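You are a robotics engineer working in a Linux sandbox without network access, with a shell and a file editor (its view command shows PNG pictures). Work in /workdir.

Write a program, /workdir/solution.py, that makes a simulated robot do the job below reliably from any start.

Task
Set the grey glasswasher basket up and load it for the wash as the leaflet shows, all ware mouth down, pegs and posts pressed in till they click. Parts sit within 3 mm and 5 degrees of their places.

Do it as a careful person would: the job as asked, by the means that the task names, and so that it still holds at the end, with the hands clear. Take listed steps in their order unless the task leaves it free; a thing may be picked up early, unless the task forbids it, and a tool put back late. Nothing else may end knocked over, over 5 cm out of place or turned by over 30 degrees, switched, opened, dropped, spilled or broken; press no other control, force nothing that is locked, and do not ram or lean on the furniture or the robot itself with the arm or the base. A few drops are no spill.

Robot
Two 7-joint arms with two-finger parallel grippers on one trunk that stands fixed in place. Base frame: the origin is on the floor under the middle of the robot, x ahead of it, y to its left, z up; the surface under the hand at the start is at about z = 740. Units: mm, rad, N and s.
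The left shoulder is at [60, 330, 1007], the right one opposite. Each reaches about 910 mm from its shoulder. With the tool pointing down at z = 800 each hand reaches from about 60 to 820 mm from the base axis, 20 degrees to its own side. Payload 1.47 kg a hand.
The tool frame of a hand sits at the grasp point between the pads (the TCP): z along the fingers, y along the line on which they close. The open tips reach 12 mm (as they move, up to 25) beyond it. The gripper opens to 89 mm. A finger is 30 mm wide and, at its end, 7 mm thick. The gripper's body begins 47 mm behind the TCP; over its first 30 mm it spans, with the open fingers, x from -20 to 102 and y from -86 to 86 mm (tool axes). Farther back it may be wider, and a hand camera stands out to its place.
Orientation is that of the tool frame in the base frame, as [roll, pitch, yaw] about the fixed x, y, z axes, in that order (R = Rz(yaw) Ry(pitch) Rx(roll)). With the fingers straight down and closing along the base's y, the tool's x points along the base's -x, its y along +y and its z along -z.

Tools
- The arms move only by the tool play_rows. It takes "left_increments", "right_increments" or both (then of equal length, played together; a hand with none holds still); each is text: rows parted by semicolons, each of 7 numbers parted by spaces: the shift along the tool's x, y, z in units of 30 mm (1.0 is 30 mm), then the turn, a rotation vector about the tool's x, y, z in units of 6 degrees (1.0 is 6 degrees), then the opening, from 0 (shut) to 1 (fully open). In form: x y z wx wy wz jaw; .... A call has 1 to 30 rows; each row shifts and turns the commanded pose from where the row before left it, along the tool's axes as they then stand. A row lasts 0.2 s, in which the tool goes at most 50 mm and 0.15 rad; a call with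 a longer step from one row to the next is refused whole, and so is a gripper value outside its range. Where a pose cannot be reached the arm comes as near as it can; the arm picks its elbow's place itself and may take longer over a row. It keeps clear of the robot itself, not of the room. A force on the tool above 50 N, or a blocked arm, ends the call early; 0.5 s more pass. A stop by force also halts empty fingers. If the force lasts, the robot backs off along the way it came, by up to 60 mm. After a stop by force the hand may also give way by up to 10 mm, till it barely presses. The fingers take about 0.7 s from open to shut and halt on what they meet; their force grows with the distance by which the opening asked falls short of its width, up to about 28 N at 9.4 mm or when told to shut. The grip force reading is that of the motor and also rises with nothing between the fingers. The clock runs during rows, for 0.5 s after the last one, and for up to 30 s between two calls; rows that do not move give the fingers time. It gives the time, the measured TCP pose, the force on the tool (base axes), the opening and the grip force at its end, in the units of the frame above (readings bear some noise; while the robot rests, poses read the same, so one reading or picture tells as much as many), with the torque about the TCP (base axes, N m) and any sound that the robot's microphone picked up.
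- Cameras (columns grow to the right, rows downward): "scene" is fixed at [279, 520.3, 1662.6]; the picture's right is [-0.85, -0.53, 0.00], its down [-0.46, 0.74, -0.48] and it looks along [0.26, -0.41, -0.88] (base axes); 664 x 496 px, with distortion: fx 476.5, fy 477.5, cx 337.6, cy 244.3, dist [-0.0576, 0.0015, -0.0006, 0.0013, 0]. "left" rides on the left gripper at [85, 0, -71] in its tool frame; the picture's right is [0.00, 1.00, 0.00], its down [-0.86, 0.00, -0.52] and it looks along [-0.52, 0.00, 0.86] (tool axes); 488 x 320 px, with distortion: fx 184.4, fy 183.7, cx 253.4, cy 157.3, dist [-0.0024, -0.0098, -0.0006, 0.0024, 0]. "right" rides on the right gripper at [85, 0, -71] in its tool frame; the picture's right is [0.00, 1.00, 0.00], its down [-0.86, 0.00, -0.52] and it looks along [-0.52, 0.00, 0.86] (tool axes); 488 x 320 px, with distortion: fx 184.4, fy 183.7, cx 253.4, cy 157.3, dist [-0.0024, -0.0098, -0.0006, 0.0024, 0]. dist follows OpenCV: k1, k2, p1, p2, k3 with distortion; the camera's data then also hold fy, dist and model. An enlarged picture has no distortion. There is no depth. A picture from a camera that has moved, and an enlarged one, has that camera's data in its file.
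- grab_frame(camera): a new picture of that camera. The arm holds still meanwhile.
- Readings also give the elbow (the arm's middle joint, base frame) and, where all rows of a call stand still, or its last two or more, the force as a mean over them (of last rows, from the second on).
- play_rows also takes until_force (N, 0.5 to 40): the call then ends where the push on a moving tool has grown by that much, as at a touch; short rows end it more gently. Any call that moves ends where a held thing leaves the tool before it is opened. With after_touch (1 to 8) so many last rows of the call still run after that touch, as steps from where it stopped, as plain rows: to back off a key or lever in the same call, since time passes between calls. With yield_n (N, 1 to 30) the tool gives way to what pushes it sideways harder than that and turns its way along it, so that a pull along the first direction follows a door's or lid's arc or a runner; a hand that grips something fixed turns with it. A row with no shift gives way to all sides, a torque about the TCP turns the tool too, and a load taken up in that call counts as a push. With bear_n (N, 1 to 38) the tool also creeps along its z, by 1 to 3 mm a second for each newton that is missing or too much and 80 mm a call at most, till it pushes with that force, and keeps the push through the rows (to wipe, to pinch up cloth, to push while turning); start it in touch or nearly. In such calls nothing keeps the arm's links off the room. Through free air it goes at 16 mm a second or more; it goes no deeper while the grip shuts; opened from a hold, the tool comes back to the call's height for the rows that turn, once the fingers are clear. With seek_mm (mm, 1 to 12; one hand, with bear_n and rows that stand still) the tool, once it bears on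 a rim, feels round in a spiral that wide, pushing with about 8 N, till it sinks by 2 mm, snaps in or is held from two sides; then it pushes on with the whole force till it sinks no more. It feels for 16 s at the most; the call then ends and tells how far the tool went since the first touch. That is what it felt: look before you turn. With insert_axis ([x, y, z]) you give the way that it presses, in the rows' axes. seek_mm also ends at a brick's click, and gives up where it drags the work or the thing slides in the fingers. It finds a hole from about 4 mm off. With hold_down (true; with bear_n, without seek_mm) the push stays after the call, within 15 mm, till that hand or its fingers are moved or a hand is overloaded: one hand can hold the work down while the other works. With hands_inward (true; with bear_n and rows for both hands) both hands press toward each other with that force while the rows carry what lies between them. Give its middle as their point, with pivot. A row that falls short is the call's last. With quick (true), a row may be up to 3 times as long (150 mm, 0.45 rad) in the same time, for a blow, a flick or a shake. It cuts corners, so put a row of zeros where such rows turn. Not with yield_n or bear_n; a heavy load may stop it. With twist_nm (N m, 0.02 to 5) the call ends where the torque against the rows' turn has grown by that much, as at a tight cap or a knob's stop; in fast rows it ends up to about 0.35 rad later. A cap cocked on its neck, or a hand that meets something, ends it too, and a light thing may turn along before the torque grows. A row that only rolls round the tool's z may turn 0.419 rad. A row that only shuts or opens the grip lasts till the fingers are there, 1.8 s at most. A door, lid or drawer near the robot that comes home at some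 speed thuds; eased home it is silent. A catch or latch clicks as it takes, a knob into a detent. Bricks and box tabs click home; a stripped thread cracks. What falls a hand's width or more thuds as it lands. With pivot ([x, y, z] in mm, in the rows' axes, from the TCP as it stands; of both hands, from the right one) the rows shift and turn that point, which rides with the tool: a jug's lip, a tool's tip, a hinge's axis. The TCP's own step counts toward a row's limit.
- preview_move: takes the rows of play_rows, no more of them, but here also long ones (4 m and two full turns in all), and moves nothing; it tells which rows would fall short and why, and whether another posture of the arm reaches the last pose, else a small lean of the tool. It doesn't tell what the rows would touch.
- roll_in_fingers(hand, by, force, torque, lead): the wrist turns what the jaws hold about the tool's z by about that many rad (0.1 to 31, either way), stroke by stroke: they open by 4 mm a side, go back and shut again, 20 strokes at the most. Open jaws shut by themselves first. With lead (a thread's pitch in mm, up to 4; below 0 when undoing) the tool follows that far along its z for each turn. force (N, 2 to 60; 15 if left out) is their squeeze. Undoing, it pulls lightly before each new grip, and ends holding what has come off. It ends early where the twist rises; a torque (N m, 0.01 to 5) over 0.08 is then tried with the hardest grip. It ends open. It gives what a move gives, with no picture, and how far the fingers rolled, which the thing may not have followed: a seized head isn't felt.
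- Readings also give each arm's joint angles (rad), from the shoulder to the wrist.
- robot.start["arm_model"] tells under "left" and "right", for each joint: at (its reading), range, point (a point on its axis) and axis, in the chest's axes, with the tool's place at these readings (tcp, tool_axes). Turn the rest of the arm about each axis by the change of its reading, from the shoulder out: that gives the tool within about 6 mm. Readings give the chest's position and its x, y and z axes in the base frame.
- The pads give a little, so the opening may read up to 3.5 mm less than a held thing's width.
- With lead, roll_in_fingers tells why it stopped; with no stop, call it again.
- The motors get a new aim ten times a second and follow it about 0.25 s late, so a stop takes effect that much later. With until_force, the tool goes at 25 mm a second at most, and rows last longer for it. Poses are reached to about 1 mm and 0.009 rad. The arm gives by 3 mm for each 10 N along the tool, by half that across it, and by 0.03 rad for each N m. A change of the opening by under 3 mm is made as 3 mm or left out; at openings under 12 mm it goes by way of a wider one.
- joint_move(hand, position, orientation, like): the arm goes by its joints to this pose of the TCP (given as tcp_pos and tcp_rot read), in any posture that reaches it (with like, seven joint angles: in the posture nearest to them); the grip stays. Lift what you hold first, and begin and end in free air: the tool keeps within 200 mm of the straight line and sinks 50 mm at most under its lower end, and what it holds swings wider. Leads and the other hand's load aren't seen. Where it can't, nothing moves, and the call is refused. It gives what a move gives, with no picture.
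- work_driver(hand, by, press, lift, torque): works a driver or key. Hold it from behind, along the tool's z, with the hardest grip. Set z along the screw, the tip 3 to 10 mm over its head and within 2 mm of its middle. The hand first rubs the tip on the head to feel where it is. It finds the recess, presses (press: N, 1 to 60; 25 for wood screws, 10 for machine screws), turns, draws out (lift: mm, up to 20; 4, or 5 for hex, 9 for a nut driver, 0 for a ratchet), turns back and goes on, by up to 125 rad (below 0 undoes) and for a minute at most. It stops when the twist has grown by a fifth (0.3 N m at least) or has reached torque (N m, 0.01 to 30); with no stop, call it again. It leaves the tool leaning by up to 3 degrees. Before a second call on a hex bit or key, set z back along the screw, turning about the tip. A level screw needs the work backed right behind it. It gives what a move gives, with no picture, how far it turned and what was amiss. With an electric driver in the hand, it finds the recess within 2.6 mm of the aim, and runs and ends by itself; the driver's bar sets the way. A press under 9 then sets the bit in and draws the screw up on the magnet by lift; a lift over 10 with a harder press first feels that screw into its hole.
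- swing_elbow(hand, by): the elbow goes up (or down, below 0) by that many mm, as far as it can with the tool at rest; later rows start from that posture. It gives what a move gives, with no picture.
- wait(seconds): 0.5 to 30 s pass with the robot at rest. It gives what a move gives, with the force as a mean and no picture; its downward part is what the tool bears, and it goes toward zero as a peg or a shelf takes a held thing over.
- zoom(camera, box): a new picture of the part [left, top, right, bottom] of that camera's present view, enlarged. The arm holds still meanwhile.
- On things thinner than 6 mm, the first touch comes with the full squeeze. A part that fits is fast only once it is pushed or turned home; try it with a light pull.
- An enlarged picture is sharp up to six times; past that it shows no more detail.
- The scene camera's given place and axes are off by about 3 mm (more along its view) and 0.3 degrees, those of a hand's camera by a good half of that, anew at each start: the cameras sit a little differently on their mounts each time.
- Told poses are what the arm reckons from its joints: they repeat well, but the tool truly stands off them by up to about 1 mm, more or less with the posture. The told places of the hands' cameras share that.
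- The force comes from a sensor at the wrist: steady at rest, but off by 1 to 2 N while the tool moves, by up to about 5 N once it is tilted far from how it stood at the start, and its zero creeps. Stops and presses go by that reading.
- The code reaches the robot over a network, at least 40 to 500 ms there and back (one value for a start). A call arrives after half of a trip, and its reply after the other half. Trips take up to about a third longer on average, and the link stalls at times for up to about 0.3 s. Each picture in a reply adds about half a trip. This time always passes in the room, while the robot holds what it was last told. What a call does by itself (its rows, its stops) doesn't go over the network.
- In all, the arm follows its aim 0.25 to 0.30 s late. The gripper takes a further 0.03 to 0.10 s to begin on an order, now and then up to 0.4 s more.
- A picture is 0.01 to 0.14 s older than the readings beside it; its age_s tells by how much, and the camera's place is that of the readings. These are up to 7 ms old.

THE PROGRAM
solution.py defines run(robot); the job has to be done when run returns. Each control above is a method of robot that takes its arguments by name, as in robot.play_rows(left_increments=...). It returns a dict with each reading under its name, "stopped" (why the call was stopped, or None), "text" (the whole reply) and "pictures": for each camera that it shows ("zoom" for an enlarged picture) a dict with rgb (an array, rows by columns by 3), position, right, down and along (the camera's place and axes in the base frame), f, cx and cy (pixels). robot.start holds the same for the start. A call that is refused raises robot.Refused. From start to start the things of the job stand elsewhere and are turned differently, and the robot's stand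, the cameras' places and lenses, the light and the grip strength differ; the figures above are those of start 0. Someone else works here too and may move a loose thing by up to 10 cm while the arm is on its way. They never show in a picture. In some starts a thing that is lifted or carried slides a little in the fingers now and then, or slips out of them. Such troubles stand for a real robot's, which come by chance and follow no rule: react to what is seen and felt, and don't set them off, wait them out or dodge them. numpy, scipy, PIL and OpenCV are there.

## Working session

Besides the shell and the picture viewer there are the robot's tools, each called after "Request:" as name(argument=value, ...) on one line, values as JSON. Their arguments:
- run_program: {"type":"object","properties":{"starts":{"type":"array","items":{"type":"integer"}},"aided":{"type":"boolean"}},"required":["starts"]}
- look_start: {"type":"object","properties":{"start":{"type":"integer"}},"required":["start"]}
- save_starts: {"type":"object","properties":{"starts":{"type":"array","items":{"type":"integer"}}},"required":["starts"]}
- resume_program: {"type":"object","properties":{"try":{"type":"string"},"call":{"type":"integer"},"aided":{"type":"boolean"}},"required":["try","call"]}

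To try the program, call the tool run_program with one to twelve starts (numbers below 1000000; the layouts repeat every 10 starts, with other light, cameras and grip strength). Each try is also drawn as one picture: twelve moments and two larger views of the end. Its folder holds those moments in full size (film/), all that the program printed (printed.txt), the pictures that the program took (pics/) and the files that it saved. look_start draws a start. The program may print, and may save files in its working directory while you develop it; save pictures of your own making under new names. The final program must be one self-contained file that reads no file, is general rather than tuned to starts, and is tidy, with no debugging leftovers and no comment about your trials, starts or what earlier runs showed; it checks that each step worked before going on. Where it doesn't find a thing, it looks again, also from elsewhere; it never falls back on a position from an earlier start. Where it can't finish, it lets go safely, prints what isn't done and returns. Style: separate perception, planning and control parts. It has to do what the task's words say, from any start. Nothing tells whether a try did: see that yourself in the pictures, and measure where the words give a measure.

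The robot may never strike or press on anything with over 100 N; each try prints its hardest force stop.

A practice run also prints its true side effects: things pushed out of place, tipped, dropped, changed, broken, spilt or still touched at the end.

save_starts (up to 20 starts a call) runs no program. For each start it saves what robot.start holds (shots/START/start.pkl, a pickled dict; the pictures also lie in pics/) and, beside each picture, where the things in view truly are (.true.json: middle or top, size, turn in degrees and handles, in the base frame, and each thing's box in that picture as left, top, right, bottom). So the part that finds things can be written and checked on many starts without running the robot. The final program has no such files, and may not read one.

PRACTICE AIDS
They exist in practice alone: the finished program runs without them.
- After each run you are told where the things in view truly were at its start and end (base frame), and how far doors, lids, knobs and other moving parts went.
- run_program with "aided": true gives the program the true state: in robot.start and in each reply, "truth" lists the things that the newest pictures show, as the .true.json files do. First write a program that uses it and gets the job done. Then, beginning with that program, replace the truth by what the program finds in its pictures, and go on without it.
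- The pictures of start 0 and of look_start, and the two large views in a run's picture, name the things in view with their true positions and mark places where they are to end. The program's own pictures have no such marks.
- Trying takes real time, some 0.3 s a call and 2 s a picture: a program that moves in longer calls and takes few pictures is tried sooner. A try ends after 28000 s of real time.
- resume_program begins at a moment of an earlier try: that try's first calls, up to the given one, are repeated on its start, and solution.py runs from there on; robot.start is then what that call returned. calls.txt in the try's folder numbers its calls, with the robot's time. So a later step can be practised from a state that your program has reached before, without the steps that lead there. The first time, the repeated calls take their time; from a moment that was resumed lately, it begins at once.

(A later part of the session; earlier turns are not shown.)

```bash
cd /workdir; cat src/10_geometry.py src/20_things.py
```

```text
"""Set the glasswasher basket up and load it as its leaflet shows.

The file has five parts: geometry, the things of the job, perception, planning
and control, followed by the job itself. Units are mm, N and rad; a pose is a
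4 x 4 matrix in the robot's base frame unless its name says otherwise.
"""
import copy
import itertools
from contextlib import contextmanager
from dataclasses import dataclass, field, replace
from functools import cached_property, lru_cache

import cv2
import numpy as np
from scipy import ndimage
from scipy.spatial.transform import Rotation

# =============================================================================
# Geometry
# =============================================================================

X, Y, Z = np.eye(3)
DEG = np.pi / 180


def unit(vector):
    vector = np.asarray(vector, float)
    return vector / np.maximum(np.linalg.norm(vector, axis=-1, keepdims=True), 1e-12)


def turn(rotvec):
    """Rotation matrix of a rotation vector."""
    return cv2.Rodrigues(np.asarray(rotvec, float))[0]


def rotvec_of(matrix):
    return Rotation.from_matrix(matrix).as_rotvec()


def angle_between(a, b):
    return float(np.arccos(np.clip(unit(a) @ unit(b), -1, 1)))


def make_pose(origin=(0, 0, 0), axes=np.eye(3)):
    pose = np.eye(4)
    pose[:3, :3], pose[:3, 3] = axes, origin
    return pose


def axes_along(z_axis, x_hint=X):
    """Right-handed axes with the given z, and x as near to the hint as may be."""
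    z = unit(z_axis)
    x = x_hint - z * (z @ x_hint)
    if np.linalg.norm(x) < 1e-3:
        x = np.cross(z, np.roll(x_hint, 1))
    x = unit(x)
    return np.column_stack([x, np.cross(z, x), z])


def pointing_down(yaw, tilt=0.0):
    """Tool axes with the camera towards `yaw`; a positive tilt lifts the camera."""
    return turn(Z * yaw) @ turn(X * np.pi) @ turn(Y * tilt)


def shifted(pose, offset):
    return make_pose(pose[:3, 3] + offset, pose[:3, :3])


def inverse(pose):
    return make_pose(-pose[:3, :3].T @ pose[:3, 3], pose[:3, :3].T)


def carry(pose, points):
    return np.asarray(points, float) @ pose[:3, :3].T + pose[:3, 3]


def yaw_of(pose):
    return float(np.arctan2(pose[1, 0], pose[0, 0]))


def pose_gap(a, b):
    """Distance and angle between two poses."""
    return (float(np.linalg.norm(a[:3, 3] - b[:3, 3])),
            float(np.linalg.norm(rotvec_of(a[:3, :3].T @ b[:3, :3]))))


def circle(radius, count, z=0.0):
    angles = np.arange(count) * 2 * np.pi / count
    return np.column_stack([radius * np.cos(angles), radius * np.sin(angles), np.full(count, z)])


def lattice(*axes):
    """All combinations of the given coordinates, one to a row."""
    return np.stack(np.meshgrid(*axes, indexing="ij"), -1).reshape(-1, len(axes)).astype(float)


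@dataclass
class Solid:
    """A box, or a cylinder about its own z, given by its middle and half sizes."""
    pose: np.ndarray
    half: np.ndarray
    round: bool = False

    @staticmethod
    def box(xs, ys, zs):
        limits = np.array([xs, ys, zs], float)
        return Solid(make_pose(limits.mean(1)), np.ptp(limits, axis=1) / 2)

    @staticmethod
    def rod(x, y, zs, radius):
        half = np.array([radius, radius, abs(zs[1] - zs[0]) / 2])
        return Solid(make_pose((x, y, np.mean(zs))), half, True)

    @staticmethod
    def link(start, end, radius):
        """A rod from one point to another that overlaps its neighbours at both ends."""
        overlap = 0.75 * radius
        rod = Solid.rod(0, 0, (-overlap, np.linalg.norm(end - start) + overlap), radius)
        return rod.at(make_pose(start, axes_along(end - start)))

    @cached_property
    def extent(self):
        return float(np.linalg.norm(self.half))

    @property
    def top(self):
        return self.corners()[:, 2].max()

    def at(self, pose):
        return Solid(pose @ self.pose, self.half, self.round)

    def grown(self, margin):
        return Solid(self.pose, self.half + margin, self.round)

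    def local(self, points):
        """The points in the solid's own frame, one to a column."""
        return self.pose[:3, :3].T @ (np.reshape(points, (-1, 3)) - self.pose[:3, 3]).T

    def corners(self):
        return carry(self.pose, lattice(*[(-h, h) for h in self.half]))

    def skin(self, spacing):
        """Points spread over the faces of the bounding box."""
        points = lattice(*[np.linspace(-h, h, int(np.ceil(2 * h / spacing)) + 1) for h in self.half])
        return carry(self.pose, points[(np.abs(points) > self.half - 1e-6).any(1)])

    def distance(self, points):
        """Signed distance of points from the surface."""
        local = np.abs(self.local(points))
        if self.round:
            local = np.stack([np.sqrt(local[0] ** 2 + local[1] ** 2), local[2]])
        over = local - self.half[-len(local):, None]
        signed = np.sqrt((np.maximum(over, 0) ** 2).sum(0)) + np.minimum(over.max(0), 0)
        return signed.reshape(np.shape(points)[:-1])

    def hides(self, eye, points, margin=0.0):
        """Whether the lines from the eye to the points pass through the solid."""
        start = self.local(eye)
        way = self.local(points) - start + 1e-9
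        half = self.half[:, None] + margin
        a, b = (-half - start) / way, (half - start) / way
        enter, leave = np.maximum(np.minimum(a, b).max(0), 0), np.minimum(np.maximum(a, b).min(0), 0.995)
        if self.round:
            square = (way[:2] ** 2).sum(0)
            nearest = -(way[:2] * start[:2]).sum(0) / square
            root = np.sqrt(np.maximum(nearest ** 2 - ((start[:2] ** 2).sum() - half[0] ** 2) / square, 0))
            enter, leave = np.maximum(enter, nearest - root), np.minimum(leave, nearest + root)
        return (enter < leave).reshape(np.shape(points)[:-1])


def bounding_ball(points):
    columns = np.ascontiguousarray(np.reshape(points, (-1, 3)).T)
    middle = (columns.min(1) + columns.max(1)) / 2
    return middle, np.sqrt(((columns - middle[:, None]) ** 2).sum(0).max())


def near_line(solids, start, end, distance):
    """The solids that may come within the distance of a straight line."""
    if not solids:
        return []
    offsets = np.array([solid.pose[:3, 3] for solid in solids]) - start
    way = end - start
    shares = np.clip(offsets @ way / (way @ way + 1e-9), 0, 1)
    gaps = np.linalg.norm(offsets - shares[:, None] * way, axis=1)
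    return [solid for solid, gap in zip(solids, gaps) if gap < solid.extent + distance]


def clearance(points, solids):
    """Distance of each point from the nearest of the solids."""
    result = np.full(points.shape[:-1], 1e3)
    for solid in solids:
        result = np.minimum(result, solid.distance(points))
    return result


# =============================================================================
# The things of the job and the gripper
# =============================================================================

@dataclass(eq=False)
class Kind:
    """The shape of a thing in its own frame, whose z points up once it is in place."""
    name: str
    colour: str
    solids: list
    pieces: list = field(default_factory=list)  # convex corner sets that make the silhouette
    marks: tuple = None                         # points on flat edges, and their outward directions
    profile: np.ndarray = None                  # z and radius of a round body, from the foot up
    stem: tuple = None                          # length and radius of the spigot under it

    @property
    def radius(self):
        return self.profile[:, 1].max()

    @property
    def height(self):
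        return self.profile[-1, 0]

    def radius_at(self, z):
        return np.interp(z, *self.profile.T)


@dataclass(eq=False)
class Thing:
    kind: Kind
    pose: np.ndarray
    score: float = 0.0

    @property
    def axis(self):
        return self.pose[:3, 2]

    @property
    def middle(self):
        return carry(self.pose, self.kind.solids[0].pose[:3, 3])

    @property
    def solids(self):
        return [solid.at(self.pose) for solid in self.kind.solids]

    @property
    def corners(self):
        return np.vstack([solid.corners() for solid in self.solids])

    def skin(self, spacing):
        return np.vstack([solid.skin(spacing) for solid in self.solids])

    def at(self, frame):
        return Thing(self.kind, frame @ self.pose, self.score)


def solids_of(things):
    return [solid for thing in things for solid in thing.solids]


def revolved(profile):
    return np.vstack([circle(radius, 40, z) for z, radius in profile])


def spigot_part(name, colour, profile, length, radius):
    """A peg or post; its origin is the middle of the shoulder."""
    stem = [(-length, radius - 1.5), (1.5 - length, radius), (0, radius)]
    solids = [Solid.rod(0, 0, (0, profile[-1][0]), profile[0][1]), Solid.rod(0, 0, (-length, 0), radius)]
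    return Kind(name, colour, solids, [revolved(profile), revolved(stem)],
                profile=np.array(profile, float), stem=(length, radius))


def ware(name, colour, height):
    """A tumbler, mouth down; its origin is the middle of the mouth."""
    profile = [(0, 29), (height - 5, 23.4), (height, 21.6)]
    levels = np.linspace(0, height, 4)
    solids = [Solid.rod(0, 0, levels[[k, k + 1]], np.interp(levels[k], *np.transpose(profile))) for k in (1, 0, 2)]
    return Kind(name, colour, solids, [revolved(profile)], profile=np.array(profile, float))


def divider(name, colour, length):
    """A divider along its x; its origin is the middle of the upper edge."""
    plate = Solid.box((-length / 2, length / 2), (-1.5, 1.5), (-DIVIDER_HEIGHT, 0))
    return Kind(name, colour, [plate], [plate.corners()])


def ring_marks(x, y, z, radius, outward=1):
    directions = circle(1, 32)
    return directions * radius + (x, y, z), directions * outward


def line_marks(start, end, outward, spacing=4.0):
    count = int(np.linalg.norm(np.subtract(end, start)) / spacing)
    return np.linspace(start, end, count), np.tile(np.array(outward, float), (count, 1))


def joined(marks):
    return tuple(np.vstack(column) for column in zip(*marks))


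TABLE_GUESS = 740.0
SAFE_HEIGHT = 135.0     # over the table: clear of all that stands on it but the leaflet
CARRYING_HEIGHT = 104.0
TRAY_HEIGHT = 4.0
DIVIDER_HEIGHT = 46.0
BASKET_HEIGHT = 50.0
BASKET_DEPTH = 42.0
POST_SOCKETS = [(115.0, 121.0), (115.0, -121.0), (-115.0, 121.0), (-115.0, -121.0)]
PEG_SOCKETS = [(70.0, 123.6), (0.0, 123.6), (-70.0, 123.6)]


def basket_kind():
    """The basket; its origin is the middle of the rim, the peg sockets lie towards +y."""
    depth = (-BASKET_HEIGHT, 0)
    solids = [Solid.box((-110, 110), (-116, 116), (-BASKET_HEIGHT, -BASKET_DEPTH))]
    marks = []
    for side in (-1, 1):
        solids += [Solid.box((side * 105, side * 110), (-116, 116), depth),
                   Solid.box((-110, 110), (side * 111, side * 116), depth)]
        for offset, outward in ((0, -side), (5.1, side)):
            x, y = side * (105 + offset), side * (111 + offset)
            marks += [line_marks((x, -102, 0), (x, 102, 0), outward * X),
                      line_marks((-96, y, 0), (96, y, 0), outward * Y)]
    for sockets, outer, bore, chamfer in ((POST_SOCKETS, 11.9, 6.2, 2.0), (PEG_SOCKETS, 8.3, 4.2, 1.5)):
        for x, y in sockets:
            solids.append(Solid.rod(x, y, depth, outer))
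            marks += [ring_marks(x, y, 0, outer), ring_marks(x, y, -chamfer, bore, -1)]
    return Kind("basket", "light", solids, marks=joined(marks))


FLOOR_GIVE = 1.5        # fingertips may come this much nearer to a floor than to anything else
HOLDER_HEIGHT = 8.0
HOLDER_POST_CUPS = [(-57.3, y) for y in (-87.0, -29.0, 29.0, 87.0)]
HOLDER_PEG_CUPS = [(-115.5, y) for y in (-58.0, 0.0, 58.0)]


def holder_kind():
    """The board the parts come on; its origin lies on the plate under the nearest divider."""
    solids = [Solid.box((-143, 173), (-117, 117), (-HOLDER_HEIGHT, -FLOOR_GIVE))]
    solids += [Solid.box((x - 6, x + 6), (y - 8, y + 8), (0, 13)) for x in (0, 50, 100, 150) for y in (-79, 79)]
    marks = []
    for cups, outer, bore, top in ((HOLDER_POST_CUPS, 10.8, 6.8, 15.5), (HOLDER_PEG_CUPS, 7.9, 4.8, 12.5)):
        for x, y in cups:
            solids.append(Solid.rod(x, y, (0, top), outer))
            marks += [ring_marks(x, y, top, outer), ring_marks(x, y, top - 1, bore, -1)]
    return Kind("holder", "light", solids, marks=joined(marks))


BASKET = basket_kind()
HOLDER = holder_kind()
LONG_DIVIDER = divider("long divider", "blue", 221)
CROSS_DIVIDER = divider("cross divider", "yellow", 209)
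DIVIDERS = [LONG_DIVIDER, CROSS_DIVIDER]
PEGS = [spigot_part(f"{colour} peg", colour, [(0, 9), (17.5, 9), (22, 5.5)], 12, 3.85)
        for colour in ("red", "green", "orange")]
POST = spigot_part("post", "dark", [(0, 11), (51, 11), (56, 7.7)], 14, 5.85)
WARE = [ware("red beaker", "red", 76), ware("green glass", "green", 80), ware("amber glass", "orange", 74)]

LEAFLET_LEAN = 18 * DEG
CANISTER_HEIGHT = 108.0

PAD_HALF_WIDTH = 16.0
FULL_OPENING = 88.9
APPROACH = 55.0
REST = np.array([520.0, 470.0, 980.0])      # where the left hand waits; the right one waits opposite
CAMERA_PLACE = np.array([85.0, 0.0, -71.0])
CAMERA_AXIS = np.array([-0.518, 0.0, 0.855])


def tip_reach(opening):
    """How far the fingertips stand beyond the TCP; they swing on links 55 mm long."""
    return np.sqrt(55.0 ** 2 - (opening / 2 - 9) ** 2) - 29.9


def finger_solids(opening):
    """Pad, rib and knuckle of both fingers, in the tool frame."""
    tip, face = tip_reach(opening), opening / 2
    sizes = ((PAD_HALF_WIDTH, 6.5, 42, 0), (8.5, 13, 42, 6), (14.5, 17, 54, 40))
    return [Solid.box((-half, half), (side * face, side * (face + thick)), (tip - back, tip - front))
            for half, thick, back, front in sizes for side in (-1, 1)]


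def body_solids(opening):
    """Finger links, housing, camera and wrist, in the tool frame."""
    tip, face = tip_reach(opening), opening / 2
    links = [Solid.box((-14.5, 14.5), (side * (face + 8), side * (face + reach)), (tip - back, tip - front))
             for reach, back, front in ((30, 66, 48), (42, 100, 58)) for side in (-1, 1)]
    return links + [Solid.box((-32, 32), (-54, 54), (-150, -47)), Solid.box((-58, -30), (-22, 22), (-122, -82)),
                    Solid.box((30, 88), (-8, 8), (-130, -102)), Solid.box((-45, 45), (-45, 45), (-290, -150))]


CAMERA_SOLID = Solid.box((72, 109), (-16, 16), (-102, -65))


def hand_solids(tool, opening):
    """The whole hand at a tool pose; its camera comes last."""
    return [solid.at(tool) for solid in finger_solids(opening) + body_solids(opening) + [CAMERA_SOLID]]


def open_fingers_kind():
    """The outline of the open fingers as their own camera sees it, laid into the planes of the pads."""
    edges = (((-10, 10.35), (12, 10.35), (0, 1)), ((-14.5, 6), (-14.5, -20), (-1, 0)),
             ((25.15, -4), (25.15, -15), (1, 0)), ((19.2, 5.4), (23.5, 0.4), (0.76, 0.65)))
    marks = [line_marks((*start, side * FULL_OPENING / 2), (*end, side * FULL_OPENING / 2), (*outward, 0), 0.7)
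             for start, end, outward in edges for side in (-1, 1)]
    return Kind("fingers", "dark", [Solid.box((-1, 1), (-1, 1), (-1, 1))], marks=joined(marks))


OPEN_FINGERS = Thing(open_fingers_kind(), make_pose(axes=turn(X * np.pi / 2)))
```

```bash
cd /workdir; sed -n 1,330p src/30_perception.py
```

```text
# =============================================================================
# Perception
# =============================================================================

HUES = {"red": (357, 13), "orange": (24, 13), "yellow": (45, 11), "green": (135, 45), "blue": (222, 25)}


def white_balance(pictures):
    """Channel gains that make the mostly grey room grey."""
    pixels = np.vstack([picture["rgb"][::3, ::3].reshape(-1, 3) for picture in pictures]).astype(float)
    pixels = pixels[(pixels.min(1) > 35) & (pixels.max(1) < 225)]
    if not len(pixels):
        return np.ones(3)
    return 1 / np.median(pixels / pixels.mean(1, keepdims=True), axis=0)


class View:
    """A picture, the camera that took it, and the parts of the robot that were in its way."""

    def __init__(self, picture, gains=np.ones(3), mount_error=np.zeros(3), blockers=()):
        self.rgb = (picture["rgb"] * gains).astype(np.float32)
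        self.axes = unit([picture[key] for key in ("right", "down", "along")])
        self.eye = np.asarray(picture["position"], float) + mount_error @ self.axes
        self.focal = np.array([picture["f"], picture.get("fy", picture["f"])])
        self.centre = np.array([picture["cx"], picture["cy"]])
        self.lens = picture.get("dist")
        self.size = np.array(self.rgb.shape[1::-1])
        self.blockers = list(blockers)
        self._images = {}

    def depth(self, points):
        return (points - self.eye) @ self.axes[2]

    def pixel_size(self, points):
        """Millimetres to a pixel at these points."""
        return np.maximum(self.depth(points), 1.0) / self.focal[0]

    def project(self, points):
        local = (points - self.eye) @ self.axes.T
        flat = np.clip(local[..., :2] / np.maximum(local[..., 2:], 1.0), -2, 2)
        if self.lens is not None:
            k1, k2, p1, p2, k3 = self.lens
            x, y = flat[..., 0], flat[..., 1]
            r2 = np.minimum(x * x + y * y, 3.0)
            gain = 1 + r2 * (k1 + r2 * (k2 + r2 * k3))
            flat = np.stack([x * gain + 2 * p1 * x * y + p2 * (r2 + 2 * x * x),
                             y * gain + p1 * (r2 + 2 * y * y) + 2 * p2 * x * y], -1)
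        return flat * self.focal + self.centre

    def sees(self, points, blockers=(), margin=0.0):
        """Which points lie in the picture and are not hidden by the robot or the given solids."""
        pixels = self.project(points)
        inside = (pixels > 2) & (pixels < self.size - 3)
        seen = (self.depth(points) > 20) & inside[..., 0] & inside[..., 1]
        if seen.any():
            points = points[seen]
            screens = near_line(self.blockers + list(blockers), self.eye, *bounding_ball(points))
            if screens:
                seen[seen] = ~np.any([solid.hides(self.eye, points, margin) for solid in screens], 0)
        return seen

    @staticmethod
    def sample(image, pixels):
        return ndimage.map_coordinates(image, [pixels[..., 1], pixels[..., 0]], order=1, mode="nearest")

    def _cached(self, key, make):
        if key not in self._images:
            self._images[key] = make()
        return self._images[key]

    @cached_property
    def smooth(self):
        return cv2.GaussianBlur(self.rgb, (0, 0), 0.8)

    @cached_property
    def channels(self):
        return cv2.split(self.smooth)

    @cached_property
    def light(self):
        return np.log(self.smooth.mean(2) + 12)

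    def likeness(self, colour):
        """An image that is high on things of this colour."""
        def make():
            if colour in ("light", "dark"):
                return self.light if colour == "light" else -self.light
            hue = cv2.cvtColor(self.smooth, cv2.COLOR_RGB2HSV)[..., 0]
            middle, width = HUES[colour]
            off = np.abs((hue - middle + 180) % 360 - 180) / width
            return self.saturation * np.clip((1.25 - off) * 2, 0, 1)
        return self._cached(("likeness", colour), make)

    @cached_property
    def saturation(self):
        top = self.smooth.max(2)
        return (top - self.smooth.min(2)) / (top + 10)

    def blobs(self, colour, width):
        """An image that is high on patches of this colour that are about so many pixels wide."""
        narrow, wide = (int(np.clip(share * width, 3, 400)) | 1 for share in (0.45, 2.4))

        def make():
            image = self.likeness(colour)
            if colour == "dark":
                image = np.maximum(image, np.percentile(image, 30)) - np.maximum(self.saturation - 0.3, 0) * 2
            image = cv2.morphologyEx(image.astype(np.float32), cv2.MORPH_OPEN, np.ones((narrow, narrow), np.uint8))
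            return cv2.morphologyEx(image, cv2.MORPH_TOPHAT, np.ones((wide, wide), np.uint8))
        return self._cached(("blobs", colour, wide), make)

    def mask(self, colour, pixel_size):
        """The pixels of this colour; dark means darker than what lies round a post."""
        def make():
            if colour != "dark":
                return self.likeness(colour) > 0.3
            span = int(np.clip(50 / pixel_size, 5, 400)) | 1
            grey = np.minimum(self.light, np.percentile(self.light, 70))
            around = cv2.morphologyEx(grey, cv2.MORPH_CLOSE, np.ones((span, span), np.uint8))
            dark = (around - self.light > 0.3) & (self.saturation < 0.45)
            glints, count = ndimage.label(~dark)
            widths = ndimage.maximum(ndimage.distance_transform_edt(~dark), glints, np.arange(count + 1))
            return dark | (2 * widths * pixel_size < 6)[glints]
        return self._cached(("mask", colour), make)

    def inset(self, colour, points):
        """How many millimetres inside the coloured area each point appears; negative outside."""
        sizes = self.pixel_size(points)

        def make():
            mask = self.mask(colour, float(np.median(sizes))).astype(np.uint8)
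            mask = cv2.morphologyEx(mask, cv2.MORPH_CLOSE, np.ones((3, 3), np.uint8))
            return (cv2.distanceTransform(mask, cv2.DIST_L2, 5) - cv2.distanceTransform(1 - mask, cv2.DIST_L2, 5)
                    - (mask - np.float32(0.5)))
        return self.sample(self._cached(("inset", colour), make), self.project(points)) * sizes

    def from_above(self, image, xs, ys, z):
        """The image laid flat on a level plane, and where the plane is in sight."""
        points = lattice(xs, ys, [z]).reshape(len(xs), len(ys), 3)
        return self.sample(image, self.project(points)), self.sees(points)


# --- Fitting a shape to the edges in pictures --------------------------------

def outline(view, thing):
    """Points on the thing's visible edges, with their outward normals in the picture."""
    if thing.kind.marks is not None:
        points = carry(thing.pose, thing.kind.marks[0])
        outward = thing.kind.marks[1] @ thing.pose[:3, :3].T
        pixels = view.project(points)
        along = view.project(points + 0.1 * np.cross(thing.axis, outward)) - pixels
        normals = unit(along[:, ::-1] * (1, -1))
        return points, normals * np.sign(((view.project(points + 0.1 * outward) - pixels) * normals).sum(1))[:, None]
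    hulls = []
    for piece in thing.kind.pieces:
        corners = carry(thing.pose, piece)
        pixels = view.project(corners)
        order = cv2.convexHull(pixels.astype(np.float32), returnPoints=False)[:, 0]
        hulls.append((corners[order], pixels[order]))
    all_points, all_normals = [], []
    for corners, pixels in hulls:
        ways = np.roll(corners, -1, 0) - corners
        sides = np.roll(pixels, -1, 0) - pixels
        lengths = np.linalg.norm(sides, axis=1) * view.pixel_size(corners)
        spacing = np.clip(lengths.sum() / 150, 1.0, 2.0)
        ends = np.cumsum(lengths)
        places = np.arange(spacing / 2, ends[-1], spacing)
        side = np.searchsorted(ends, places)
        points = corners[side] + ways[side] * (1 - (ends[side] - places) / lengths[side])[:, None]
        normals = unit(sides[side, ::-1] * (1, -1))
        normals *= np.sign(((pixels[side] - pixels.mean(0)) * normals).sum(1))[:, None]
        probes = view.project(points) + normals * (0.7 / view.pixel_size(points))[:, None]
        keep = np.ones(len(points), bool)
        for _, other in hulls:
            if other is not pixels:
                keep &= ~inside_hull(other, probes)
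        all_points.append(points[keep])
        all_normals.append(normals[keep])
    return np.vstack(all_points), np.vstack(all_normals)


def inside_hull(hull, pixels):
    sides = np.roll(hull, -1, 0) - hull
    ways = pixels[:, None] - hull
    turns = sides[:, 0] * ways[..., 1] - sides[:, 1] * ways[..., 0]
    return (turns >= 0).all(1) | (turns <= 0).all(1)


def find_edges(view, thing, reach, blockers):
    """Look across the outline for the true edges.

    Returns the outline points in sight, their normals, how far outside of each
    the edge lies (mm), and how clear it is (0 to 1).
    """
    points, normals = outline(view, thing)
    seen = view.sees(points, blockers, 0.3)
    points, normals = points[seen], normals[seen]
    if not len(points):
        return points, normals, np.zeros(0), np.zeros(0)
    sizes = view.pixel_size(points)
    span = max(reach / np.median(sizes), 2.0)
    stride = max(0.5, span / 24)
    lag = max(1, round(1.0 / stride))
    steps = np.arange(-np.ceil(span / stride) - lag, np.ceil(span / stride) + lag + 1) * stride
    pixels = view.project(points)[:, None] + normals[:, None] * steps[:, None]

    def drop(image):
        profile = view.sample(image, pixels)
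        return profile[:, :-2 * lag] - profile[:, 2 * lag:]

    colour = thing.kind.colour
    slope = drop(view.likeness(colour))
    if colour in HUES:
        slope = slope + 0.4 * np.abs(drop(view.light)) * (slope > 0.01)
    else:
        slope = np.maximum(slope, -0.4 * slope)
    steps = steps[lag:-lag]
    each = np.arange(len(points))
    best = (slope * (1 - 0.4 * (steps / steps[-1]) ** 2)).argmax(1)
    clear = np.clip((slope[each, best] - 0.02) / 0.06, 0, 1) * (best > 0) * (best < len(steps) - 1)
    # Blur leaves an edge in place only in the plain colour values, so these give its exact place.
    change = np.stack([drop(channel) for channel in view.channels], -1)
    change = (change * unit(change[each, best])[:, None]).sum(-1)
    best = (change * (np.abs(steps - steps[best, None]) <= max(1.6, stride))).argmax(1)
    weights = np.maximum(change - 0.6 * change[each, best, None], 0)
    weights *= np.abs(steps - steps[best, None]) <= max(1.6, stride)
    return points, normals, (weights * steps).sum(1) / np.maximum(weights.sum(1), 1e-9) * sizes, clear


GLIMPSED = 0.4      # the share of its outline that shows a thing to be where it is expected
SURE = 0.65         # the share that has to be found for a thing to count as seen
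PLAIN = 0.8         # the same for a peg, which has look-alikes
CLEARLY = 0.1       # the gain in that share that tells one fit from another
LOOSE = (20, 20, 20, 0.5, 0.5, 0.5)
LEVEL = (20, 20, 20, 1e-4, 1e-4, 0.5)
UPRIGHT = (20, 20, 2, 1e-4, 1e-4, 0.5)


def fit(thing, views, freedom=LOOSE, frame=np.eye(3), reaches=(4, 3, 2, 1.2, 0.8), blockers=()):
    """Move a thing till its outline lies on the edges in all views.

    `freedom` tells how far it may be off in shift and turn along the axes of
    `frame`. The score of the result is the share of its outline found.
    """
    pivot, pose = thing.middle, thing.pose
    stiffness, gone = np.diag(1 / np.square(freedom)), np.zeros(6)
    for reach in reaches:
        rows, targets, weights, scales = [], [], [], []
        for view in views:
            points, normals, offsets, clear = find_edges(view, Thing(thing.kind, pose), reach, blockers)
            if not len(points):
                continue
            pixels, sizes = view.project(points), view.pixel_size(points)
            slopes = np.column_stack([((view.project(points + 0.1 * axis) - pixels) * normals).sum(1)
                                      for axis in np.eye(3)]) * (10 * sizes[:, None])
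            rows.append(np.hstack([slopes @ frame, np.cross(points - pivot, slopes) @ frame]))
            targets.append(offsets)
            weights.append(clear * min(1.0, 120 / len(points)) / (0.6 + 4 * sizes ** 2))
            scales.append(np.maximum(reach / 3, 0.7 * sizes))
        if not rows:
            return Thing(thing.kind, pose, 0.0)
        rows, targets, weights, scales = map(np.concatenate, (rows, targets, weights, scales))
        step = np.zeros(6)
        for widen in (3, 1.5, 1, 1):
            robust = weights / (1 + ((rows @ step - targets) / (widen * scales)) ** 2) ** 2
            step = np.linalg.solve(rows.T * robust @ rows + stiffness, rows.T * robust @ targets - stiffness @ gone)
        spin = turn(frame @ step[3:])
        pose = make_pose(pivot + frame @ step[:3] + spin @ (pose[:3, 3] - pivot), spin @ pose[:3, :3])
        pivot, gone = pivot + frame @ step[:3], gone + step
    result = Thing(thing.kind, pose)
    result.score = support(result, views, blockers)
    return result


def steady_fit(thing, views, tight, loose, frame=np.eye(3), reaches=(4, 3, 2, 1.2, 0.8), blockers=()):
    """Fit with the tight freedom, and with the loose one only where that is clearly better."""
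    steady = fit(thing, views, tight, frame, reaches, blockers)
    if steady.score > 1 - CLEARLY:
        return steady
    free = fit(thing, views, loose, frame, reaches, blockers)
    return free if free.score > steady.score + CLEARLY else steady


def best_of(things):
    return max(things, key=lambda thing: thing.score, default=None)


def proven(thing):
    return thing.score > (PLAIN if thing.kind in PEGS else SURE)


def support(thing, views, blockers=()):
    """The share of the outline in sight that has a clear edge close by."""
    found, total = 0.0, 0
    for view in views:
        points, _, offsets, clear = find_edges(view, thing, 2.5, blockers)
        found += (clear * (np.abs(offsets) < 0.8 + 0.6 * view.pixel_size(points))).sum()
        total += len(points)
    return found / max(total, 25)


SHIFT_ONLY = (10, 10, 10, 1e-5, 1e-5, 1e-5)


def measure_mount(view, tool):
    """How far the camera stands off its told place, in its own axes, judged by the open fingers."""
    told = OPEN_FINGERS.at(tool)
    view.blockers = []
    seen = fit(told, [view], SHIFT_ONLY, reaches=(4, 3, 2, 1.2, 0.8, 0.6))
    return view.axes @ (told.pose - seen.pose)[:3, 3] if seen.score > 0.75 else None


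def register(view, landmark, blockers):
    """Shift the view so that it agrees with the landmark; tells whether the landmark is there."""
    seen = fit(landmark, [view], (2, 2, 0.7, 1e-5, 1e-5, 1e-5), view.axes.T, (3, 2, 1.2, 0.8), blockers)
    shift = (landmark.pose - seen.pose)[:3, 3]
    if seen.score < 0.55 or np.linalg.norm(shift) > 3.5:
        return False
    view.eye = view.eye + shift
    return True


def find_in_hand(guess, tool, views, blockers):
    """A held thing, which may have slid or swung between the pads; None if it can't be made out."""
    pads, frame = tool @ make_pose(Z * 12), tool[:3, :3]
    best = Thing(guess.kind, guess.pose, 0.0)
    if not guess.kind.stem:
        best = fit(guess, views, (0.7, 0.7, 1, 0.002, 0.002, 0.003), frame, blockers=blockers)
    to_beat = best.score + CLEARLY
    for swing, aside, along in itertools.product((0, -0.2, 0.2, -0.45, 0.45), (0, -8, 8), (0, 8, -8, 16)):
        start = guess.at(pads @ make_pose((aside, 0, along), turn(Y * swing)) @ inverse(pads))
```

```bash
cd /workdir; sed -n 331,580p src/30_perception.py; cat dev/off.py dev/show.sh dev/ctx.py dev/ed.py; cat tmp/t12.py
```

```text
        seen = fit(start, views, (8, 1.5, 8, 0.05, 0.3, 0.05), frame, (5, 4, 3, 2, 1.2, 0.8), blockers)
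        if seen.score > to_beat:
            best, to_beat = seen, seen.score
        if best.score > SURE:
            return best
    return best if best.score > 0.5 else None


# --- Finding things without a guess ------------------------------------------

def match_marks(kind, views, xs, ys, heights, yaws, step=2.0):
    """Search level planes for the light rims of the basket or the holder."""
    points, outward = kind.marks
    half = int(np.abs(points[:, :2]).max() * 1.5 / step) + 2
    xs, ys = (np.arange(low - half * step, high + half * step, step) for low, high in (xs, ys))
    best = (-np.inf, None)
    for z in heights:
        total, count = np.zeros((len(xs), len(ys)), np.float32), 1e-3
        for view in views:
            flat, seen = view.from_above(view.light, xs, ys, z + points[:, 2].max())
            ridges = cv2.morphologyEx(flat, cv2.MORPH_TOPHAT, np.ones((5, 5), np.uint8))
            total, count = total + np.minimum(ridges, 0.4) * seen, count + seen
        ridges = (total / count).astype(np.float32)
        for yaw in yaws:
            template = np.zeros((2 * half + 1, 2 * half + 1), np.float32)
            for inset, weight in ((2.3, 1), (-2.5, -1)):
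                cells = np.rint((points - inset * outward) @ turn(Z * yaw).T / step).astype(int) + half
                np.add.at(template, (cells[:, 0], cells[:, 1]), weight / len(points))
            response = cv2.matchTemplate(ridges, template, cv2.TM_CCORR)
            i, j = np.unravel_index(response.argmax(), response.shape)
            if response[i, j] > best[0]:
                best = (response[i, j], make_pose((xs[i + half], ys[j + half], z), turn(Z * yaw)))
    return Thing(kind, best[1])


def find_dividers(kind, views, xs, ys, top):
    """Dividers that stand with their upper edge at the given height, best first."""
    xs, ys = np.arange(*xs, 1.5), np.arange(*ys, 1.5)
    votes = np.ones((len(xs), len(ys)))
    counts = np.zeros_like(votes)
    for view in views:
        flat, seen = view.from_above(view.likeness(kind.colour), xs, ys, top - 1)
        votes = np.where(seen, np.minimum(votes, flat), votes)
        counts += seen
    mask = cv2.dilate(((votes > 0.2) & (counts > 0)).astype(np.uint8), np.ones((5, 5), np.uint8))
    labels, count = ndimage.label(mask)
    length = 2 * kind.solids[0].half[0]
    found = []
    for label in range(1, count + 1):
        cells = np.argwhere(labels == label)
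        points = np.column_stack([xs[cells[:, 0]], ys[cells[:, 1]]])
        middle, size, angle = cv2.minAreaRect(points.astype(np.float32))
        if not (0.7 * length < max(size) < 1.3 * length and min(size) < 45):
            continue
        axes = turn(Z * (angle + (90 if size[1] > size[0] else 0)) * DEG)
        guesses = [Thing(kind, make_pose(np.array([*middle, top]) + axes[:, 1] * aside, axes))
                   for aside in np.arange(-min(size) / 2, min(size) / 2 + 1, 4)]
        found.append(best_of(fit(guess, views, (20, 20, 1, 0.01, 0.005, 0.5), axes, (6, 4, 2, 1.2))
                             for guess in guesses))
    return sorted((thing for thing in found if thing.score > 0.45), key=lambda thing: -thing.score)


def holder_under(dividers, views):
    """The holder, from the dividers that stand in it: the long ones in its first two pairs of clips."""
    guesses = []
    for divider in dividers:
        axes = turn(Z * (yaw_of(divider.pose) % np.pi - np.pi / 2))
        for x in (0, 50) if divider.kind is LONG_DIVIDER else (100, 150):
            guesses.append(make_pose(divider.pose[:3, 3] - Z * DIVIDER_HEIGHT - x * axes[:, 0], axes))
    blockers = [solid for divider in dividers for solid in divider.solids]
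    agreed = max(guesses, key=lambda pose: sum(pose_gap(pose, other)[0] < 12 for other in guesses))
    return fit(Thing(HOLDER, agreed), views, (3, 3, 0.1, 1e-4, 1e-4, 0.01), reaches=(3, 2, 1.5), blockers=blockers)


def spine(kind):
    """Heights and radii of a row of balls that fill a round thing."""
    length, stem_radius = kind.stem or (0, 0)
    heights = np.linspace(0, kind.height, 9)[1:-1]
    radii = np.minimum(kind.radius_at(heights), np.minimum(heights, kind.height - heights))
    if length:
        heights = np.r_[-length * 0.8, -length * 0.45, heights]
        radii = np.r_[length * 0.2, stem_radius, radii]
    return heights, radii


def core(thing):
    """The middles of those balls."""
    return thing.pose[:3, 3] + spine(thing.kind)[0][:, None] * thing.axis


def spread_directions(tilts, spacing):
    """Unit vectors at the given angles from the vertical."""
    return np.vstack([circle(np.sin(tilt), max(1, int(2 * np.pi * np.sin(tilt) / spacing)), np.cos(tilt))
                      for tilt in np.multiply(tilts, DEG)])


LYING_OR_STANDING = spread_directions([0, 70, 90, 110, 180], 10 * DEG)
ANY_DIRECTION = spread_directions(range(0, 181, 15), 17 * DEG)


def misfit(kind, views, points, radii, blockers=()):
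    """How far balls at these points stick out of the kind's colour, and how many views see them."""
    total, count = np.zeros(points.shape[:-1]), np.zeros(points.shape[:-1])
    for view in views:
        seen = view.sees(points, blockers)
        out = np.clip(radii - view.inset(kind.colour, points), 0, 1.2 * kind.radius) / kind.radius
        total, count = total + seen * out ** 2, count + seen
    return np.where(count > 0, total / np.maximum(count, 1), 0.15), count


def coloured_share(thing, views, blockers=()):
    """How much of the thing's length shows its colour; the stem, which look-alikes lack, counts most."""
    heights, points = spine(thing.kind)[0], core(thing)
    weights = np.array([view.sees(points, blockers) for view in views]) * np.where(heights < 0, 2, 1)
    inside = np.array([view.inset(thing.kind.colour, points) > -0.5 * view.pixel_size(points) for view in views])
    return (weights * inside).sum() / max(weights.sum(), 1)


def refit_spigot(thing, views, blockers):
    """Fit a peg or post also from a little along its length and end for end, where a fit may stick."""
    kind, trials = thing.kind, []
    end_for_end = make_pose(Z * (kind.height - kind.stem[0]), turn(X * np.pi))
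    for start in [make_pose(Z * slide) for slide in (0, -3.5, 3.5)] + [end_for_end]:
        trials.append(fit(Thing(kind, thing.pose @ start), views, blockers=blockers))
        trials[-1].score *= coloured_share(trials[-1], views, blockers)
    return best_of(trials)


def laid_flat(thing, views, floor, blockers):
    """A peg or post that all but lies on the floor, as lying on it if the views bear that out."""
    kind = thing.kind
    rise = floor + kind.radius - thing.middle[2]
    if abs(rise) > 6 or abs(thing.axis[2]) > 0.15:
        return thing
    axes = axes_along(thing.axis * (1, 1, 0), thing.pose[:3, 0])
    flat = Thing(kind, make_pose(thing.middle + Z * rise - axes[:, 2] * kind.height / 2, axes))
    flat = fit(flat, views, (10, 10, 0.4, 0.003, 0.003, 0.3), reaches=(6, 4, 3, 2, 1.2, 0.8), blockers=blockers)
    flat.score *= coloured_share(flat, views, blockers)
    return flat if flat.score > thing.score - CLEARLY else thing


def blob_strength(views, colour, width, points, blockers=()):
    """How plainly the views agree on a patch of this colour and width at the points, and how many see them."""
    strengths = np.full((len(views), len(points)), np.inf)
    for strength, view in zip(strengths, views):
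        seen = view.sees(points, blockers)
        if seen.any():
            image = view.blobs(colour, width / np.median(view.pixel_size(points[seen])))
            strength[seen] = view.sample(image, view.project(points[seen]))
    count = np.isfinite(strengths).sum(0)
    weakest = np.sort(strengths, 0)[:2]
    weakest = np.where(np.isfinite(weakest), weakest, 0).mean(0)
    return np.where(count > 0, weakest, 0), count


def find_round(kind, views, xs, ys, heights, directions, freedom=LOOSE, tries=8, blockers=(), taken=()):
    """Pegs, posts or ware with their middles in the given ranges and outside the taken solids, best first."""
    step = kind.radius / 4
    seeds = lattice(np.arange(*xs, step), np.arange(*ys, step), heights)
    seeds = seeds[np.any([view.inset(kind.colour, seeds) > 0.3 * kind.radius for view in views], 0)]
    seeds = seeds[clearance(seeds, taken) > 0.3 * kind.radius]
    if not len(seeds):
        return []
    along, radii = spine(kind)
    strength = blob_strength(views, kind.colour, 2 * kind.radius, seeds, blockers)[0]
    strength *= np.clip(1 - 2 * misfit(kind, views, seeds, radii.max(), blockers)[0], 0, 1)
    seeds = seeds[np.argsort(-strength)[:(strength > 0.08).sum()]]
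    slides = kind.height / 2 + np.linspace(-1, 1, 11) * (kind.height / 2 - 0.6 * kind.radius)
    reaches = np.array([4, 3, 2, 1.2, 0.8]) * (kind.radius / 10) ** 0.6
    found = []
    for _ in range(tries):
        if not len(seeds):
            break
        gaps = np.linalg.norm(seeds[:, :2] - seeds[0, :2], axis=1)
        nearby = seeds[gaps < 2.5 * step][:8]
        origins = (nearby[:, None, None] - slides[:, None, None] * directions).reshape(-1, 3)
        axes = np.tile(directions, (len(nearby) * len(slides), 1))
        middles = origins[:, 2] + axes[:, 2] * kind.height / 2
        keep = (middles > min(heights) - 2) & (middles < max(heights) + 2)
        origins, axes = origins[keep], axes[keep]
        costs = misfit(kind, views, origins[:, None] + along[:, None] * axes[:, None], radii, blockers)[0].mean(1)
        trials = []
        while len(trials) < 4 and costs.min() < 0.2:
            k = costs.argmin()
            trials.append(fit(Thing(kind, make_pose(origins[k], axes_along(axes[k]))), views, freedom,
                              reaches=reaches, blockers=blockers))
            trials[-1].score *= coloured_share(trials[-1], views, blockers)
            costs[(axes @ axes[k] > 0.85) & (np.linalg.norm(origins - origins[k], axis=1) < kind.radius)] = np.inf
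        best = best_of(trials)
        spent = gaps < kind.radius
        if best is not None and best.score > 0.4:
            spent |= clearance(seeds, best.solids) < 0.3 * kind.radius
            found.append(best)
        seeds = seeds[~spent]
    return without_overlaps(found)


def find_leaflet(views, xs, ys, table):
    """The leaflet as a leaning slab, from the bright edge along its foot."""
    xs, ys = np.arange(*xs, 3.0), np.arange(*ys, 3.0)
    total, count = 0, 0
    for view in views:
        flat, seen = view.from_above(view.light, xs, ys, table)
        seen = seen[:-4] & seen[4:]
        total, count = total + seen * (flat[4:] - flat[:-4] > 0.3), count + seen
    cells = np.argwhere(total > 0.6 * count)
    points = np.column_stack([xs[cells[:, 0]] + 6, ys[cells[:, 1]], np.full(len(cells), table)])
    best = (200, None)
    for yaw in np.arange(-25, 25.1, 1.0) * DEG:
        local = points @ turn(Z * yaw)
        counts, edges = np.histogram(local[:, 0], np.arange(0, 1500, 3))
        counts = np.convolve(counts, np.ones(3), "same")
        if counts.max() > best[0]:
            ahead = edges[counts.argmax()] + 1.5
            aside = np.sort(local[np.abs(local[:, 0] - ahead) < 5, 1])
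            dense = aside[:-40][aside[40:] - aside[:-40] < 60]
            if len(dense):
                best = (counts.max(), make_pose(turn(Z * yaw) @ (ahead, dense[0], table), turn(Z * yaw)))
    if best[1] is None:
        return []
    return [Solid.box((-3, 60), (-8, 600), (0, 310)).at(best[1] @ make_pose(axes=turn(Y * LEAFLET_LEAN)))]


def find_canisters(views, xs, ys, table):
    """The space taken by the canisters beside the work and by what stands behind them, from the blue cap."""
    spots = lattice(np.arange(*xs, 3.0), np.arange(*ys, 3.0), [table + CANISTER_HEIGHT])
    insets = np.array([np.where(view.sees(spots), view.inset("blue", spots), np.inf) for view in views]).min(0)
    insets[np.isinf(insets)] = 0
    if insets.max() < 9:
        return []
    cap = make_pose(spots[insets.argmax()] - Z * CANISTER_HEIGHT)
    return [Solid.box((-42, 42), (-400, 48), (0, CANISTER_HEIGHT)).at(cap),
            Solid.box((115, 400), (-400, 0), (0, 300)).at(cap)]


def without_overlaps(things):
    """The best-scoring things that do not stand in each other."""
    kept = []
    for thing in sorted(things, key=lambda thing: -thing.score):
        if all(clearance(core(thing), other.solids).min() > 0.3 * thing.kind.radius for other in kept):
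            kept.append(thing)
    return kept


import sys,glob,json,time,pickle
src=''.join(open(f).read() for f in sorted(glob.glob('/workdir/src/*.py')))
open('/workdir/tmp/sol_all.py','w').write(src)
sys.path.insert(0,'/workdir/tmp')
from sol_all import *
import sol_all
np.set_printoptions(precision=2,suppress=True,linewidth=160)
def loadpic(f):
    d=json.load(open(f[:-4]+'.json')); d={k:(np.array(v,float) if isinstance(v,list) else v) for k,v in d.items()}
    d['rgb']=cv2.imread(f)[:,:,::-1].copy(); return d
def toolpose(pic):
    r,d,a=[np.array(pic[k]) for k in('right','down','along')]
    R=np.column_stack([-0.855*d-0.518*a,r,-0.518*d+0.855*a])
    return make_pose(pic['position']-R@np.array([85.5,0,-71.7]),R)
def mkview(f,gains=np.ones(3),err=np.zeros(3),w=88.9):
    p=loadpic(f); T=toolpose(p)
    return View(p,gains,err,[s.at(T) for s in finger_solids(w)+body_solids(w)])
def overlay(view,things,s=1,gamma=1.0):
    im=(255*(np.clip(view.rgb[:,:,::-1],0,255)/255)**gamma).astype(np.uint8); im=cv2.resize(im,None,fx=s,fy=s,interpolation=cv2.INTER_CUBIC)
    for t in things:
        P,_=outline(view,t); P=P[view.sees(P)]
        for u,v in view.project(P):
            x,y=int(round((u+.5)*s-.5)),int(round((v+.5)*s-.5)); im[y:y+1,x:x+1]=(255,0,255) if t.kind.colour in('green','light') else (0,255,0)
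    return im
def tile(ims,n,f='/workdir/tmp/a.png'):
    h=max(i.shape[0] for i in ims); w=max(i.shape[1] for i in ims)
    T=[np.pad(i,((0,h-i.shape[0]),(0,w-i.shape[1]),(0,0))) for i in ims]
    while len(T)%n: T.append(T[0]*0)
    cv2.imwrite(f,np.vstack([np.hstack(T[k:k+n]) for k in range(0,len(T),n)]))
def desc(t): return '%s %s ax %s yaw %.1f s=%.2f'%(t.kind.name,t.pose[:3,3].round(1),t.axis.round(2),np.degrees(yaw_of(t.pose)),t.score)
def wire(im,view,solids,col=(0,255,255),s=1):
    for so in solids:
        if so.round: segs=[np.vstack([c,c[:1]]) for c in (carry(so.pose,circle(so.half[0],24,z)) for z in(-so.half[2],so.half[2]))]
        else:
            C=so.corners(); segs=[np.linspace(C[i],C[j],12) for i in range(8) for j in range(i) if bin(i^j).count('1')==1]
        for P in segs:
            if (view.depth(P)>10).all(): cv2.polylines(im,[np.rint(((view.project(P)+.5)*s-.5)*4).astype(np.int32)],False,col,1,cv2.LINE_AA,2)
    return im
#!/bin/bash
# show.sh run from-pattern lines
cut -c1-${W:-200} /workdir/runs/$1/log.txt | grep -v "register\|support\|measure_mount\|-> \[\]" | sed 's/stopped in row \([0-9]*\) (\([a-z]*\) hand): the force on the tool changed by as much as was asked.*/touch row \1/; s/  */ /g' | awk -v p="$2" 'f||$0~p{f=1;print}' | head -${3:-60}
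import sys,re,collections
pat,before,count=sys.argv[1],int(sys.argv[2]),int(sys.argv[3])
for run in sys.argv[4:]:
    L=[re.sub(r' +',' ',re.sub(r'stopped in row (\d*) \(\w* hand\): the force on the tool changed by as much as was asked.*',r'touch row \1',l.rstrip())) for l in open('/workdir/runs/%s/log.txt'%run) if not re.search(r'register|support|measure_mount|stops so far: \d+$|-> \[\]',l)]
    n=0
    for i,l in enumerate(L):
        if re.search(pat,l):
            n+=1
            if n<=count: print('==',run); print('\n'.join(re.sub(r' q=\[.*?\]','',x)[:200] for x in L[max(0,i-before):i+1]))
def sub(path,old,new):
    path='/workdir/src/'+path if '/' not in path else path
    s=open(path).read(); assert s.count(old)==1,(path,old,s.count(old)); open(path,'w').write(s.replace(old,new))
def between(path,a,b,new):
    path='/workdir/src/'+path if '/' not in path else path
    s=open(path).read(); i=s.index(a); j=s.index(b,i+1) if b else len(s); open(path,'w').write(s[:i]+new+s[j:])
G,T,P,K,L,C,S,J='10_geometry.py 20_things.py 30_perception.py 40_kinematics.py 50_planning.py 60_control.py 65_skills.py 70_job.py'.split()
import sys,re,collections; sys.path.insert(0,'/workdir/dev')
from replay import *
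r=Run('016_start35')
a,kw,res=r.args(465); ch=a[0]; th=a[3]; sol=a[2].solids(th); why=collections.Counter(); best=[]
for g in side_grasps(POST)+end_grasps(POST):
    for s in spins(POST,10):
        sp=g.spun(s); tool=th.pose@sp.tool
        if tool[2,2]>-.45 or ch.slack(tool)<=-20: continue
        rs=[room(tool,sp.opening,[so],4) for so in sol]; i=int(np.argmin(rs)); why[i]+=1; best.append((round(rs[i],1),i,tool[:3,2].round(2),tool[:3,1].round(2),round(float(ch.slack(tool))),round(g.width)))
print(why, 'table',a[2].table, desc(a[2].holder))
for i in why: print(i,sol[i].pose[:3,3],sol[i].half)
for b in sorted(best,key=lambda b:-b[0])[:14]: print(b)
k=464
while r.rec[k][0]!='fit': k-=1
b,kw,res=r.args(k); tile([wire(overlay(v,[res],1,.7),v,sol[1:4]) for v in b[1]],2)
```

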